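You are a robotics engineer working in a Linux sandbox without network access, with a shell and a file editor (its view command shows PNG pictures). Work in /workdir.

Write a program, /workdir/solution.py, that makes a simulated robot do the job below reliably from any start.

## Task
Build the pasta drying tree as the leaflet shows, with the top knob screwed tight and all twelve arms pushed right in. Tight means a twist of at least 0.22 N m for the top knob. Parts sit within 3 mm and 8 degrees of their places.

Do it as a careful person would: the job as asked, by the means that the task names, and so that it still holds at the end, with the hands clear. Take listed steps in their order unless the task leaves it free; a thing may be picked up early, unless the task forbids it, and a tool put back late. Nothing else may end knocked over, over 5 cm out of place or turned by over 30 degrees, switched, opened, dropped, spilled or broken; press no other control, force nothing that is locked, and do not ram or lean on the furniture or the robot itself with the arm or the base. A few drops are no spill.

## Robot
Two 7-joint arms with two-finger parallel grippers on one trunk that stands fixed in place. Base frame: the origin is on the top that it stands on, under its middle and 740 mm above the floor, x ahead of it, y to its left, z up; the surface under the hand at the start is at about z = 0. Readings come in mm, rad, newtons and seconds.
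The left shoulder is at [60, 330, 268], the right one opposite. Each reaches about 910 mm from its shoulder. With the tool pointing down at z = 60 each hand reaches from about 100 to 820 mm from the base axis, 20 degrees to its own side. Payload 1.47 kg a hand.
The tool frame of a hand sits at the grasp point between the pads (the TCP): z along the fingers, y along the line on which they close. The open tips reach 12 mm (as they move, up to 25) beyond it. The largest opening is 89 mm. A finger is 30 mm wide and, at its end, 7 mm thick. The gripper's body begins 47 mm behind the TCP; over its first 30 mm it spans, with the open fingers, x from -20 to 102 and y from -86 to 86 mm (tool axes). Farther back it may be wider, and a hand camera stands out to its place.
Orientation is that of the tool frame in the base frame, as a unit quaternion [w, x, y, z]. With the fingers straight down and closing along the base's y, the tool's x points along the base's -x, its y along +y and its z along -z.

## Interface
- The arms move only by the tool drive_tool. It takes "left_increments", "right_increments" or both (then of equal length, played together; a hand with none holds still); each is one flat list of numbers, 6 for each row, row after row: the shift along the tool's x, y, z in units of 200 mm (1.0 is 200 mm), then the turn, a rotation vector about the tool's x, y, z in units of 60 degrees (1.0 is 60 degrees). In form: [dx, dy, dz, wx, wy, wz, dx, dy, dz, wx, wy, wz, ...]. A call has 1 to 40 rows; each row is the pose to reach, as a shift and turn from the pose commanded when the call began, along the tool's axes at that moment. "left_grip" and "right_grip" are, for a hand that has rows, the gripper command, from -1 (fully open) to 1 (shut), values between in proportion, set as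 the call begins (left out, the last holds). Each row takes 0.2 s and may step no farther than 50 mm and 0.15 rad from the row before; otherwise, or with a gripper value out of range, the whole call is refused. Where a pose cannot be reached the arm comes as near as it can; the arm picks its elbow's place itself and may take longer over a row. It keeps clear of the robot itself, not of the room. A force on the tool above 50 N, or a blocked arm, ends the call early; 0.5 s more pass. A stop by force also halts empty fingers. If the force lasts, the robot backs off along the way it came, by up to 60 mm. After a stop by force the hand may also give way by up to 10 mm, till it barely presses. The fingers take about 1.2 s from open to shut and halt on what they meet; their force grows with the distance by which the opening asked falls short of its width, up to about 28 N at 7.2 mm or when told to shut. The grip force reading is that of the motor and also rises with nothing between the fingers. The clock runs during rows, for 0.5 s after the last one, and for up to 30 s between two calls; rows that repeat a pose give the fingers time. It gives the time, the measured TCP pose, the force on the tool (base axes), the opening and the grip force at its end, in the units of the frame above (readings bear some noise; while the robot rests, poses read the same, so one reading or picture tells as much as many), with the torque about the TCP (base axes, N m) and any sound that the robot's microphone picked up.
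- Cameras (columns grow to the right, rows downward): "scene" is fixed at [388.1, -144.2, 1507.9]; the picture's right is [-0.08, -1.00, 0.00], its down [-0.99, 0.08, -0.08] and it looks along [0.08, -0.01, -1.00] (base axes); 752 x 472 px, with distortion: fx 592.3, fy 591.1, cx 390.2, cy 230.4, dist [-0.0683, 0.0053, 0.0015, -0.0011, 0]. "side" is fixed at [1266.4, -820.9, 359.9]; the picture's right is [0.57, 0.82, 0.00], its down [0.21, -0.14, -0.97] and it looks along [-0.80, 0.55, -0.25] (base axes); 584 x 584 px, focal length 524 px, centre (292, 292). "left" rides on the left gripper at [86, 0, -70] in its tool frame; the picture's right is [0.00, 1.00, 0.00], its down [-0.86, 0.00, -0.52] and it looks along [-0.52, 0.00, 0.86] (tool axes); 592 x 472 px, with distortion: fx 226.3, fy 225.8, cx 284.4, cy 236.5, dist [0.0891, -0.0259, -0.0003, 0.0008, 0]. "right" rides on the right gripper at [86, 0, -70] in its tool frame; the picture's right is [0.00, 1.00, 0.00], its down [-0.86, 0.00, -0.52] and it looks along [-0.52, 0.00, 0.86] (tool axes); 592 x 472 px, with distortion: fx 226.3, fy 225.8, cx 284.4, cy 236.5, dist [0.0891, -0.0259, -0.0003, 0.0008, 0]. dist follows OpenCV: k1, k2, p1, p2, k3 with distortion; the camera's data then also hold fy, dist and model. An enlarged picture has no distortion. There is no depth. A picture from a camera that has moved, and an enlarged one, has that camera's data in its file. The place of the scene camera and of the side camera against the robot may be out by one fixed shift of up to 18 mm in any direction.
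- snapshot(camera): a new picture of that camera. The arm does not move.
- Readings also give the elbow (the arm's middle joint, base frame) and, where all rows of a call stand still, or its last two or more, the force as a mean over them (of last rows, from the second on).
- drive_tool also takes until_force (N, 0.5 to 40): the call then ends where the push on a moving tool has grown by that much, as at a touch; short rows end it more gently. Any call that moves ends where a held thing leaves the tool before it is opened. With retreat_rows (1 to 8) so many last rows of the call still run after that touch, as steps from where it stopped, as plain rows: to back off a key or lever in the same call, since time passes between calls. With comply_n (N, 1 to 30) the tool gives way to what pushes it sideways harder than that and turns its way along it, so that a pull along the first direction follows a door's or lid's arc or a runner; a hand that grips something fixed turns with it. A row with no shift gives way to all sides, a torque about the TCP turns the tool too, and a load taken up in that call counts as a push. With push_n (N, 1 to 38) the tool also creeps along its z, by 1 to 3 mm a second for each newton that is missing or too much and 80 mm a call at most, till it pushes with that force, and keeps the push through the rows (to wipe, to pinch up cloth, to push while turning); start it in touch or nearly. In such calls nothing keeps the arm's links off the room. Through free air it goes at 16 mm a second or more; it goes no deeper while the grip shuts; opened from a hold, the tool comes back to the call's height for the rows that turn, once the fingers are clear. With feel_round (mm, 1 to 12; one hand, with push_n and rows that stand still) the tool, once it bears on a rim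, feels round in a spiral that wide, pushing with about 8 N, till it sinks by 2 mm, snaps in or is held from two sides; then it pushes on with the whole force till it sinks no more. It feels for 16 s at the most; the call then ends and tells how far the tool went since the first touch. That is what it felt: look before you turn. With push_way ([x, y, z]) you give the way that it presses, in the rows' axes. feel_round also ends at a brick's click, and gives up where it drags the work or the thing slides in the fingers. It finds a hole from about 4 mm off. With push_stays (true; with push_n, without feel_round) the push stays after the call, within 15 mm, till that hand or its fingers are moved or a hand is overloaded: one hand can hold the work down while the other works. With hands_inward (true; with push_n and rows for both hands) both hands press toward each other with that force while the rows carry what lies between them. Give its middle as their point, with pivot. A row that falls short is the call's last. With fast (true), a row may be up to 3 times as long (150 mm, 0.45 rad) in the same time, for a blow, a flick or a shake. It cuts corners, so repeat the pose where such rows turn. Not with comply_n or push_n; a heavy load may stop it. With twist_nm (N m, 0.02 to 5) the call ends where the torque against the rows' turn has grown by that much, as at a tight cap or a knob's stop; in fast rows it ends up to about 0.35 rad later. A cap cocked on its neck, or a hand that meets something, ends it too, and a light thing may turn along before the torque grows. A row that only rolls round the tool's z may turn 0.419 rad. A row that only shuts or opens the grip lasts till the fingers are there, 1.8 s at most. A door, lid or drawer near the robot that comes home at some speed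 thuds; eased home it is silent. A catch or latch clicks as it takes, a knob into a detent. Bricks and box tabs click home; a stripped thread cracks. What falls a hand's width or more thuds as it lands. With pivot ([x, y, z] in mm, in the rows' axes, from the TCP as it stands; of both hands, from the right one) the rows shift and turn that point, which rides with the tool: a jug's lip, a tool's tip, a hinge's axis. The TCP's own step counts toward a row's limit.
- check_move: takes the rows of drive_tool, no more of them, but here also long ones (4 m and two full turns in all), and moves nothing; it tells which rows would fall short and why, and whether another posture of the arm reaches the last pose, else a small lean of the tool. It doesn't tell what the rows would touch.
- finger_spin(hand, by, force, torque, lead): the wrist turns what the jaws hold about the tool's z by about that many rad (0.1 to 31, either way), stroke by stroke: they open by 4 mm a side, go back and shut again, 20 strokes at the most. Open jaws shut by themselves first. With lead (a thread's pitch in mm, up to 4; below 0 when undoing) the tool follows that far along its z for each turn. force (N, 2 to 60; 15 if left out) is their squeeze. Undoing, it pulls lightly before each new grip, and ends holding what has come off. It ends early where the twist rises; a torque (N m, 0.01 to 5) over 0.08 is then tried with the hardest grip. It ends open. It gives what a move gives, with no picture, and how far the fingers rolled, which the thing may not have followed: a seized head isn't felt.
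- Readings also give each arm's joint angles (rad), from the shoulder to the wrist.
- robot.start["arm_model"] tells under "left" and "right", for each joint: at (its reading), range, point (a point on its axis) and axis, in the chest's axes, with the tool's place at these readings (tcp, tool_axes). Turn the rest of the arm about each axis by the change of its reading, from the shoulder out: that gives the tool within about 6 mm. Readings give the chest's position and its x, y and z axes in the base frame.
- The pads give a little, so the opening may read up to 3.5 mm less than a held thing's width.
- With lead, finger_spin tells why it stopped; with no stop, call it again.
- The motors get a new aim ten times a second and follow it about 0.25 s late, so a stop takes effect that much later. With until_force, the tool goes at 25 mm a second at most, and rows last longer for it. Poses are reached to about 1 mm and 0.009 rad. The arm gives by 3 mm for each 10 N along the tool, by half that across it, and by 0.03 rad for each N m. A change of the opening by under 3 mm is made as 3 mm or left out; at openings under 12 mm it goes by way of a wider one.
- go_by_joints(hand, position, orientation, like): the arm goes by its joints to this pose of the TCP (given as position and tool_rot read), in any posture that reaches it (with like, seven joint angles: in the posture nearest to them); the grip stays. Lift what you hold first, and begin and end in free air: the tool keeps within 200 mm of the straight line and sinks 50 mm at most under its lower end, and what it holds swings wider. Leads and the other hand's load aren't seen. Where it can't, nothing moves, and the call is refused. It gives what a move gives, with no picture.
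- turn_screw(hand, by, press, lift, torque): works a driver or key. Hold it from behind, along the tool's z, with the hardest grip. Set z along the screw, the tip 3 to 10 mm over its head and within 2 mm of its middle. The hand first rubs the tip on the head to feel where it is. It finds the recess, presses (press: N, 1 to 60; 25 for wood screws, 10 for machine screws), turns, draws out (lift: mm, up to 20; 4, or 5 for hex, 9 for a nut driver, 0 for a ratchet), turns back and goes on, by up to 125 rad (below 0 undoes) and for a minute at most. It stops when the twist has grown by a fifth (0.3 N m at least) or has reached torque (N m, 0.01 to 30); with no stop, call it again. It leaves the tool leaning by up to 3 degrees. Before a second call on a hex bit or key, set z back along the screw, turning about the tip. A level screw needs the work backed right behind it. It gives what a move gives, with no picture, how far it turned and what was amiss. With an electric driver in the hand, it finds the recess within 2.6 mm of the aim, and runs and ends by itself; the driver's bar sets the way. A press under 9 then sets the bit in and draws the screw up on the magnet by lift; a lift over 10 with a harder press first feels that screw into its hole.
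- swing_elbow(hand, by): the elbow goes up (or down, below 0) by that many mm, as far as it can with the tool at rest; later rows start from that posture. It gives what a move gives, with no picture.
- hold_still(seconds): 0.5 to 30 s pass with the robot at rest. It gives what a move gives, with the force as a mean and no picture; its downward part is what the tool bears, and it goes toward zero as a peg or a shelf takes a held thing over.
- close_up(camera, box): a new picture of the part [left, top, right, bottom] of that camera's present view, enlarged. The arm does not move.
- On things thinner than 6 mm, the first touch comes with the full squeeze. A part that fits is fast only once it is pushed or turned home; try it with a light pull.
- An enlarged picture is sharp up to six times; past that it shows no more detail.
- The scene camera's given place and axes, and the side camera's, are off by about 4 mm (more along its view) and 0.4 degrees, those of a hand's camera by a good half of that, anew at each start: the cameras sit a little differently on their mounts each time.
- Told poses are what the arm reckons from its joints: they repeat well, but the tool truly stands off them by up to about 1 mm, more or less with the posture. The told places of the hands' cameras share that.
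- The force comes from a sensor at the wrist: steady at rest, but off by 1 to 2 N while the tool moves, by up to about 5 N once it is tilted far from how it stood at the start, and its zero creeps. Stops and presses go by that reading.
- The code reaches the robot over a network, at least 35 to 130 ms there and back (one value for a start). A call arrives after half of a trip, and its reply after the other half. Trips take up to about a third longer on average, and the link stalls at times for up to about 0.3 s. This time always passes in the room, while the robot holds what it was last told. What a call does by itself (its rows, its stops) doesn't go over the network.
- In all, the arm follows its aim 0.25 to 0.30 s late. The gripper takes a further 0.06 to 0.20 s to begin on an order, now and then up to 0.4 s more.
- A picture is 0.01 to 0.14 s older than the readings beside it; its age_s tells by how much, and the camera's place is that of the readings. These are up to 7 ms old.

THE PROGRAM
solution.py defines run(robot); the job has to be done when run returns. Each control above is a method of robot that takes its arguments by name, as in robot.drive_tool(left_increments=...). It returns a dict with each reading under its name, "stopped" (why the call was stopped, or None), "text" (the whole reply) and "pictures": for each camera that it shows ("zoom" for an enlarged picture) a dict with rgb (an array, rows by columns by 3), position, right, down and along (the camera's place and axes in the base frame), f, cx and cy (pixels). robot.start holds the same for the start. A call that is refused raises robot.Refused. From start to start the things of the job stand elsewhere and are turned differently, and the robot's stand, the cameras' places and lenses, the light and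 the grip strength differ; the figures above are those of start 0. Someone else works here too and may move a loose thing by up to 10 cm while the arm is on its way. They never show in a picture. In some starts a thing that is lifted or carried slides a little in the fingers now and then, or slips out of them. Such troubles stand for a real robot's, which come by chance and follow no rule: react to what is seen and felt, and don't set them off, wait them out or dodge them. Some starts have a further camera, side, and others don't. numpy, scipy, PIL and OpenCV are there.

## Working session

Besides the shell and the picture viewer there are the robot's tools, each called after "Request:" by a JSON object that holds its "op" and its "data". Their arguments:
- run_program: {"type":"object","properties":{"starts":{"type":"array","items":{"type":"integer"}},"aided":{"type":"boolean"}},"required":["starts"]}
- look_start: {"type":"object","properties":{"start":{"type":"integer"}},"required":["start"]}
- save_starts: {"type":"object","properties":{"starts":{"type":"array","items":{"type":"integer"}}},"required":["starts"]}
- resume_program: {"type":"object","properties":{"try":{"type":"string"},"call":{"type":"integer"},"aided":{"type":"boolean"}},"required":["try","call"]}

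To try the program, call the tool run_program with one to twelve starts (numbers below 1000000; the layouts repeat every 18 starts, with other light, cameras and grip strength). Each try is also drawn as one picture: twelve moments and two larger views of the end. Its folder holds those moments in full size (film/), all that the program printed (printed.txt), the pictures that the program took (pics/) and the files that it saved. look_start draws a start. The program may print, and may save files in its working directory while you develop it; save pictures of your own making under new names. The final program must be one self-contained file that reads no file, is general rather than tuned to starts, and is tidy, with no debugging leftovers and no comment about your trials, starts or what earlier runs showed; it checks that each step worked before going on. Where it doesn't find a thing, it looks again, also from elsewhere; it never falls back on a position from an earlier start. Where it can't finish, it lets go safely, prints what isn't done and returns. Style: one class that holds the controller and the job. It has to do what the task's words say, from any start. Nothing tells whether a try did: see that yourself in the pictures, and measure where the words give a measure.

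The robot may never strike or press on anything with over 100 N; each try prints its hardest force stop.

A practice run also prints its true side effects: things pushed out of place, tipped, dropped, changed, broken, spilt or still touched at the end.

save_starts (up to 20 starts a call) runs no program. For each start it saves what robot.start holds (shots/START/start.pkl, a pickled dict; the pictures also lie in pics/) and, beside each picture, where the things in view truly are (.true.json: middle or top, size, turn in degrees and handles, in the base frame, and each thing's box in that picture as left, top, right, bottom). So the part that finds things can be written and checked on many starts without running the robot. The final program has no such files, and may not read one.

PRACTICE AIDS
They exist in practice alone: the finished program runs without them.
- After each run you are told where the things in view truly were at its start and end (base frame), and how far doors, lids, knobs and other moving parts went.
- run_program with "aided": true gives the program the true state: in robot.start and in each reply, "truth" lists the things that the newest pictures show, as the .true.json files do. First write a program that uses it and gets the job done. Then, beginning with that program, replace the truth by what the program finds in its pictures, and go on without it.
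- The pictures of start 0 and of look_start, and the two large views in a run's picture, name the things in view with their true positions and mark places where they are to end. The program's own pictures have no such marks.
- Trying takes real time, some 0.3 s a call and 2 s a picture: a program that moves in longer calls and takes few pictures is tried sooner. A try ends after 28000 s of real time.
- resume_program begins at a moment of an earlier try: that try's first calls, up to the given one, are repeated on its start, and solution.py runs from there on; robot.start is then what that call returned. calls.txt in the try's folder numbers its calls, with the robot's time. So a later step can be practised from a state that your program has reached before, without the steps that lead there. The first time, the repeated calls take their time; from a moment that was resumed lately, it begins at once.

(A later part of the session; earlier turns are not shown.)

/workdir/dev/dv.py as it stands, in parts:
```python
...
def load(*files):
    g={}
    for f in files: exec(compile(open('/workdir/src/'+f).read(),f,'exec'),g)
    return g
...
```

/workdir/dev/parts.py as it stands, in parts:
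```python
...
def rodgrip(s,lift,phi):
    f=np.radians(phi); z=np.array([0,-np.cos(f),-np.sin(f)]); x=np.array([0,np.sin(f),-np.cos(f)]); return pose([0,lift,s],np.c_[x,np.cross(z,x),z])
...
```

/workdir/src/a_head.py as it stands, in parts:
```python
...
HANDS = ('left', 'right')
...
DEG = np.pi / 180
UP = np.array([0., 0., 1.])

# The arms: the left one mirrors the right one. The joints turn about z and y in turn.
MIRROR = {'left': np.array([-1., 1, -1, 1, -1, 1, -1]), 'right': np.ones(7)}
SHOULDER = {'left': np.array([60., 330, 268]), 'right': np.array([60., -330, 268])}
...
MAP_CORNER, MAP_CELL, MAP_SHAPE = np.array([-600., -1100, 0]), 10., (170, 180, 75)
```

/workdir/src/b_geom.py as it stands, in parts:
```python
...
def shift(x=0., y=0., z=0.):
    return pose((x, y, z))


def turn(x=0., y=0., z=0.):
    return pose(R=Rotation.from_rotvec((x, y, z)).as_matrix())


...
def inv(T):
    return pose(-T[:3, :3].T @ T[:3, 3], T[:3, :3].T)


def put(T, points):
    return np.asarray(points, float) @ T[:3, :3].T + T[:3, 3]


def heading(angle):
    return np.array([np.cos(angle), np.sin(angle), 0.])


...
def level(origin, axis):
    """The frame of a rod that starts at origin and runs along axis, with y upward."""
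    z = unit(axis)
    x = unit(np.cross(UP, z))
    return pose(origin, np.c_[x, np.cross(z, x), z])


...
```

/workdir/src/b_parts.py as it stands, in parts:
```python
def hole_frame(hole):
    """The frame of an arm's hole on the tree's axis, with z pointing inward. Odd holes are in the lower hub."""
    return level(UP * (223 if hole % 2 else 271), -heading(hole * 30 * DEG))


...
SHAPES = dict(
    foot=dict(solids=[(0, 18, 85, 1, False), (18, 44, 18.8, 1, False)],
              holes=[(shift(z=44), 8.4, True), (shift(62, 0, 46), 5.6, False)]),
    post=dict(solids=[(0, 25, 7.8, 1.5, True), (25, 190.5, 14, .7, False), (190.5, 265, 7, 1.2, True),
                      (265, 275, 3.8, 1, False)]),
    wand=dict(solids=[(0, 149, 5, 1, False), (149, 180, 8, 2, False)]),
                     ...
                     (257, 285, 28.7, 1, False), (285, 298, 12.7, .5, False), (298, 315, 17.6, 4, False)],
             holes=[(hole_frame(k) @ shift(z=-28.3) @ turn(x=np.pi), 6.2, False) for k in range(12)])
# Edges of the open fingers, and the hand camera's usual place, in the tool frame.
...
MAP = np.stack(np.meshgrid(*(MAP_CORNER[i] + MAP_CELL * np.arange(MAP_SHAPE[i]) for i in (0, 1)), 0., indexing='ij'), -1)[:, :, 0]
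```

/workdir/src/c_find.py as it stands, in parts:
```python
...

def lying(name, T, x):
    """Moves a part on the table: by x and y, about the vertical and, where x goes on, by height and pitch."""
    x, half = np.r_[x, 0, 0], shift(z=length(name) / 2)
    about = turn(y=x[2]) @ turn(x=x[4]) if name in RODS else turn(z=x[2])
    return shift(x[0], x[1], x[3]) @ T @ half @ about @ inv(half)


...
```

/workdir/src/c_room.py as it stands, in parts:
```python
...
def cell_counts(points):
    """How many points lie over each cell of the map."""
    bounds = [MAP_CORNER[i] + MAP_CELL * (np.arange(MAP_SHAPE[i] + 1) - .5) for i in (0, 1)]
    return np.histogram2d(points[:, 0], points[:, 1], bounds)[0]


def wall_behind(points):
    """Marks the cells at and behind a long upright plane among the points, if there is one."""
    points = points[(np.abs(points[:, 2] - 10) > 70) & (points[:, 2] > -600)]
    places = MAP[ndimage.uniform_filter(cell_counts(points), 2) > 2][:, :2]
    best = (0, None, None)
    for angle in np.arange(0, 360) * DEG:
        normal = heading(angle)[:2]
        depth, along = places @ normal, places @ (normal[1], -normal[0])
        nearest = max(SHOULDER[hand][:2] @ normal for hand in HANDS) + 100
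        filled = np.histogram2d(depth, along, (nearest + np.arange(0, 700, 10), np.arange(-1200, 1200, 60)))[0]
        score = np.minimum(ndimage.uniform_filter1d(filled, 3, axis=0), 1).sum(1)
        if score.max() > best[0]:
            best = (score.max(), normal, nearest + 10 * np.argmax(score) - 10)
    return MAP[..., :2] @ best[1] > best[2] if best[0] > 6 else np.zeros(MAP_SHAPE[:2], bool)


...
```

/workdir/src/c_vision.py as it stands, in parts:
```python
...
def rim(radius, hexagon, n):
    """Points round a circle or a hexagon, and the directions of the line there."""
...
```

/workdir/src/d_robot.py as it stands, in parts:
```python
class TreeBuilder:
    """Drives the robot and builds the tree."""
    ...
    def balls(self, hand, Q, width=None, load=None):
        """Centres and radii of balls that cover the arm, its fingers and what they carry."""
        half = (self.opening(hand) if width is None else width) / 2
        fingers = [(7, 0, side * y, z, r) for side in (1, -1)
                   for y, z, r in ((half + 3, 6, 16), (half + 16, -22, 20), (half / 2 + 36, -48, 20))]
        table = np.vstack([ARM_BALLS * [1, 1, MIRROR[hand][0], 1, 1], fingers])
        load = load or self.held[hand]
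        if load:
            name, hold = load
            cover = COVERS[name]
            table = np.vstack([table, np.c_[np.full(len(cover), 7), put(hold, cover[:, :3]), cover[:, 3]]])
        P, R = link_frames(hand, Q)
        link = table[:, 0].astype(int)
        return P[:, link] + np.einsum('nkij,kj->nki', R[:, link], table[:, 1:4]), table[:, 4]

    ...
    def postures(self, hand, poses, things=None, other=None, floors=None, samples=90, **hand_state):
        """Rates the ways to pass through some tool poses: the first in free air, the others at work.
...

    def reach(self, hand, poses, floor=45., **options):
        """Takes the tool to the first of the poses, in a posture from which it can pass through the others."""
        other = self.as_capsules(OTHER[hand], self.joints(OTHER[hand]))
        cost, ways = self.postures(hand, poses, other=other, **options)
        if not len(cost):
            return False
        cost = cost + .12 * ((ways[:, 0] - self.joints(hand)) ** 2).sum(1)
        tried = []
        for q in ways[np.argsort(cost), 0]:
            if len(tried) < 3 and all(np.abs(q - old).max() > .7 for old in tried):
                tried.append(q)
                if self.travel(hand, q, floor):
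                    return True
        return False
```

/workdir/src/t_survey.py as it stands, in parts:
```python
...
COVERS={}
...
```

View /workdir/tmp/b.png

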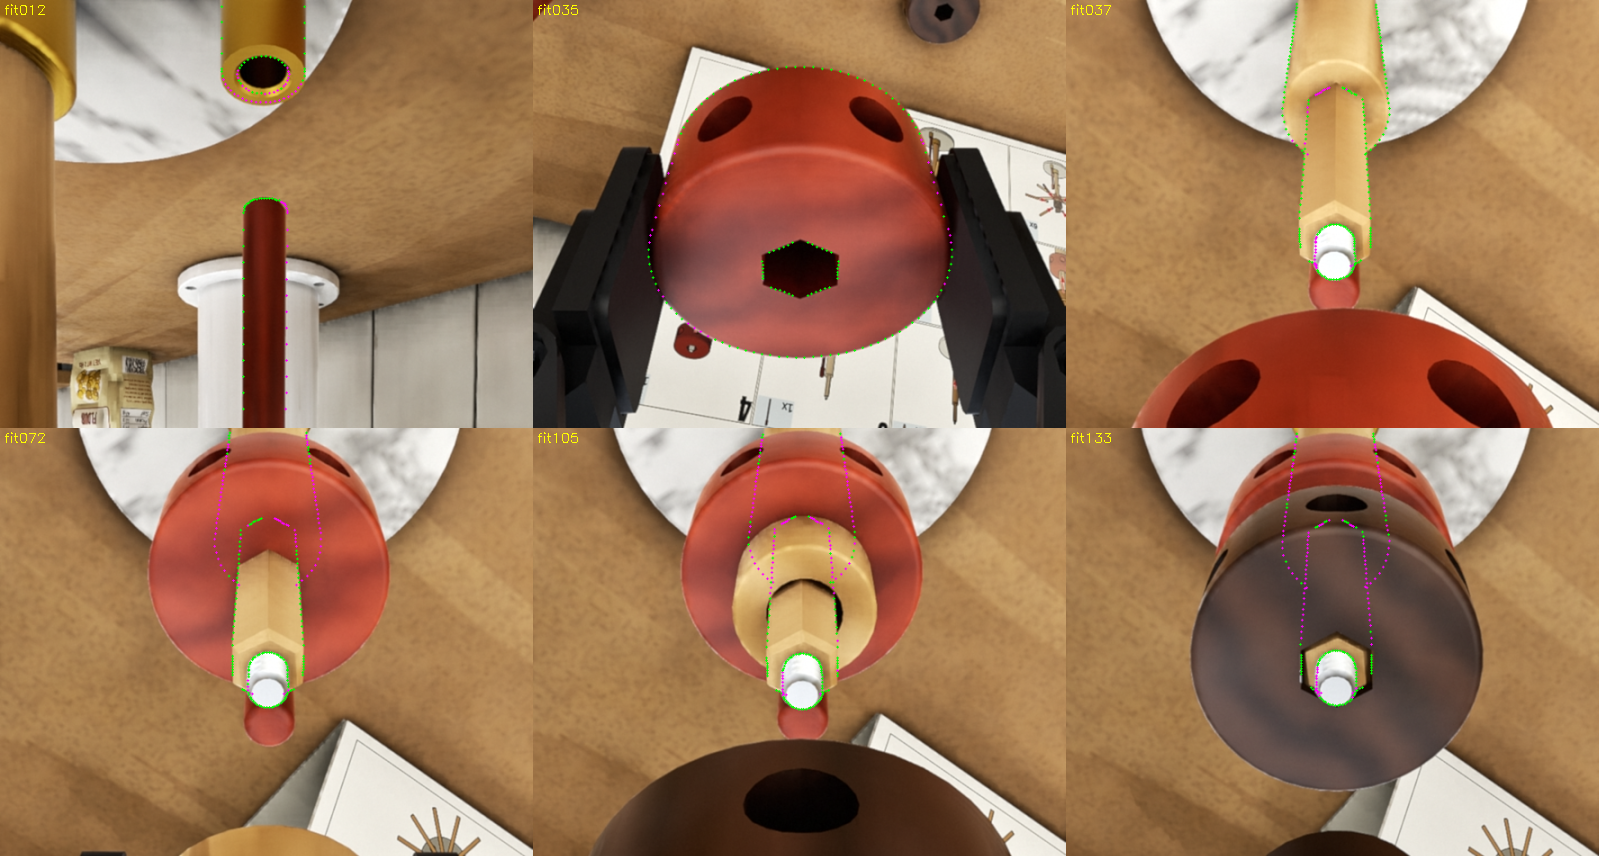

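```bash
cd /workdir && python - <<'E'
s=open('src/b_parts.py').read()
s=s.replace('''with z pointing inward. Odd holes are in the lower hub."""
    return level(UP * (223 if hole % 2 else 271), -heading(hole * 30 * DEG))''','''with z pointing outward. Odd holes are in the lower hub."""
    return level(UP * (223 if hole % 2 else 271), heading(hole * 30 * DEG))


def rod_grip(along, above, lean):
    """The tool's pose on a rod: over its y side, leaning so that fingers and camera face its leading end."""
    return shift(0, above, along) @ turn(x=90 * DEG + lean) @ turn(z=-90 * DEG)''')
s=s.replace("hole_frame(k) @ shift(z=-28.3) @ turn(x=np.pi)","hole_frame(k) @ shift(z=28.3)")
s+='''ARM_GRIP = rod_grip(100, 12, 30 * DEG)
HOME = 12.3  # from the tree's axis to the inner end of an arm that is right in
'''
open('src/b_parts.py','w').write(s)

s=open('src/c_room.py').read()
i=s.index("def wall_behind")
s=s[:i]+'''def hull(cells):
    """The convex hull of some cells of the map."""
    filled = np.zeros(cells.shape, np.uint8)
    if cells.any():
        cv2.fillConvexPoly(filled, cv2.convexHull(np.int32(np.argwhere(cells)[:, ::-1])), 1)
    return filled > 0


def level_cells(points, height, tolerance, least):
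    """The cells that belong to wide surfaces at some height."""
    dense = ndimage.uniform_filter(cell_counts(points[np.abs(points[:, 2] - height) < tolerance]), 3) > least
    return large(ndimage.binary_opening(dense, iterations=1), 150)


def large(cells, least):
    groups = ndimage.label(ndimage.binary_dilation(cells, iterations=2))[0]
    return cells & (np.bincount(groups.ravel(), cells.ravel())[groups] >= least)


def height_map(points, known):
    """The height of what stands taller than the loose parts. A wall may stand wherever no table or floor was seen."""
    tall = points[(points[:, 2] > 65) & (points[:, 2] < 700)]
    above, below = (ndimage.gaussian_filter(cell_counts(p), 1) for p in (tall, points[np.abs(points[:, 2] - 10) < 30]))
    heights = np.zeros(MAP_SHAPE[:2])
    for z in range(65, 700, 15):
        heights[ndimage.gaussian_filter(cell_counts(tall[tall[:, 2] > z]), 1) > 1.2] = z + 15
    heights = ndimage.grey_dilation(ndimage.grey_closing(heights * large((heights > 0) & (above > below), 30), 7), 3)
    seen = ndimage.binary_erosion(hull(level_cells(points, 0, 12, 2) | level_cells(points, FLOOR, 60, 1)), iterations=2,
                                  border_value=1)
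    return np.where(hull(seen | known), heights, 2000)
'''
open('src/c_room.py','w').write(s)
s=open('src/a_head.py').read()
s=s.replace("UP = np.array([0., 0., 1.])\n","UP = np.array([0., 0., 1.])\nFLOOR = -740.\n")
open('src/a_head.py','w').write(s)

s=open('src/c_find.py').read()
s=s.replace('''def lying(name, T, x):''','''def cover(name):
    """Balls that cover a part, as rows of centre and radius."""
    if name == 'foot':
        return np.c_[rim(70, False, 18)[0] + 9 * UP, np.full(18, 17)]
    return np.array([(0, 0, z, radius + 2) for low, high, radius, _, _ in SHAPES[name]['solids']
                     for z in np.linspace(low, high, int((high - low) / max(radius, 10)) + 3)[1:-1]])


def lying(name, T, x):''')
open('src/c_find.py','w').write(s)

s=open('src/d_robot.py').read()
s=s[:s.index("    def reach(self")]
s=s.replace("cover = COVERS[name]","shell = cover(name)").replace("np.c_[np.full(len(cover), 7), put(hold, cover[:, :3]), cover[:, 3]]","np.c_[np.full(len(shell), 7), put(hold, shell[:, :3]), shell[:, 3]]")
open('src/d_robot.py','w').write(s)
E
cat > tmp/pairs.py <<'E'
import sys; sys.path.insert(0,'dev')
from dv import *
g=load('a_head.py','b_geom.py','b_parts.py','c_vision.py','c_find.py','c_room.py','d_robot.py'); globals().update(g)
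class R: start=pickle.load(open('shots/0/start.pkl','rb'))
b=TreeBuilder(R)
def setroom(s):
    P=np.load(f'tmp/pts{s}.npy'); known=np.min([np.linalg.norm((MAP-SHOULDER[h])[...,:2],axis=2) for h in HANDS],0)<175
    H=height_map(P,known); b.room=ndimage.distance_transform_edt(H[...,None]<=np.arange(MAP_SHAPE[2])*MAP_CELL)*MAP_CELL; return H
def pair(site,angles,z):
    things=np.array([[*site,20,*site,300,14],[*site,223,*site,290,30]],float); res={}
    for h in HANDS:
        F=[shift(*site)@level(UP*z,heading(a+np.pi*(h=='left'))) for a in angles]
        poses=[shift(z=70)@F[0]@shift(z=45)@ARM_GRIP,F[0]@shift(z=45)@ARM_GRIP]+[f@shift(z=HOME)@ARM_GRIP for f in F]
        c,w=b.postures(h,poses,things,width=12,load=('arm',inv(ARM_GRIP)))
        if not len(c): return 99,None
        k=np.unique(np.round(w[:,0]/.25),axis=0,return_index=True)[1]; k=np.sort(k)[:14]; res[h]=c[k],w[k]
    B={h:b.balls(h,res[h][1].reshape(-1,7),12) for h in HANDS}; n=len(poses)
    L,Rr=(B[h][0].reshape(-1,n,len(B[h][1]),3) for h in HANDS)
    gap=(np.linalg.norm(L[:,None,:,:,None]-Rr[None,:,:,None],axis=-1)-B['left'][1][:,None]-B['right'][1]).min((2,3,4))
    cost=np.maximum(res['left'][0][:,None],res['right'][0])+(np.maximum(0,60-gap)/18)**2+99*(gap<25)
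    i,j=np.unravel_index(np.argmin(cost),cost.shape); return min(cost[i,j],99),(res['left'][1][i],res['right'][1][j],gap[i,j])
if __name__=='__main__':
  H=setroom(int(sys.argv[1])); A=np.arange(-180,1,15); print('site      ',A)
  for x in (230,300,370,440):
    for y in (0,-100,-200,-280,-350):
        t=time.time(); c=[max(pair((x,y),[a*DEG],z)[0] for z in (223,)) for a in A]; print(x,y,' '.join(f'{v:4.1f}' if v<50 else '   .' for v in c),round(time.time()-t,1))
E
python - <<'E'
import sys; sys.path.insert(0,'/workdir/dev')
from dv import *
g=load('a_head.py','b_geom.py','b_parts.py'); import parts
print(np.abs(g['rod_grip'](100,12,np.pi/6)-parts.rodgrip(100,12,30)).max())
E
python tmp/pairs.py 23
```

```text
2.220446049250313e-16
site       [-180 -165 -150 -135 -120 -105  -90  -75  -60  -45  -30  -15    0]
230 0    .    .  2.9  2.3  2.7  3.5  3.0  3.5  2.7  2.3  2.9    .    . 0.5
230 -100  2.5  3.1  4.5    .    .    .  6.2  2.5  2.1  2.4    .    .  2.2 0.5
230 -200    .    .    .    .    .    .  4.2  2.2  2.0  3.0  3.7  2.2    . 0.4
230 -280    .    .    .    .    .  4.9  2.1  3.7  5.4  6.7    .    .    . 0.2
230 -350    .    .    .    .    .    .    .    .    .    .    .    .    . 0.1
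300 0  2.5  2.3  1.9  2.2  2.6  2.2  2.0  2.1  2.6  2.2  1.9  2.3  2.5 0.6
300 -100    .  2.9  3.3  5.6  9.3  3.5  2.6  2.1  2.0  1.8  2.0  2.0  3.0 0.5
300 -200    .    .    .    .  6.1  2.7  2.2  1.9  1.9  1.8  1.8  2.0  4.4 0.4
300 -280    .    .    .  8.0  2.7  2.2  1.9  1.8  2.5  2.3  2.9    .    . 0.3
300 -350    .    .    .  4.4    .    .  1.8  2.8  3.7  5.6    .    .    . 0.2
370 0    .  2.9  2.2  2.1  1.9  1.8  2.1  1.8  1.9  2.1  2.2  2.9    . 0.6
370 -100    .    .  2.8  3.4  2.2  2.2  2.0  1.8  1.9  1.8  2.1  2.4  3.1 0.6
370 -200    .    .    .  3.1  2.9  2.2  1.9  1.8  1.8  1.9  2.1  2.5  3.4 0.5
370 -280    .    .    .  3.5  2.3  1.9  1.8  1.7  1.8  2.0  2.2  2.6    . 0.5
370 -350    .    .    .    .  2.7  2.1  1.9  1.8  1.9  2.2  2.5    .    . 0.4
440 0    .    .  3.8  2.3  1.9  1.8  1.8  1.8  1.9  2.3  3.8    .    . 0.5
440 -100    .    .    .  2.5  2.0  2.0  1.8  1.8  1.9  2.2  2.7    .    . 0.5
440 -200    .    .    .  5.2  2.3  1.9  1.8  1.8  1.9  2.2  2.6  5.3    . 0.5
440 -280    .    .    .    .  2.8  2.2  1.9  1.8  2.0  2.3  2.9  7.1    . 0.4
440 -350    .    .    .    .    .  2.5  2.1  2.0  2.2  2.6  4.1    .    . 0.3
```

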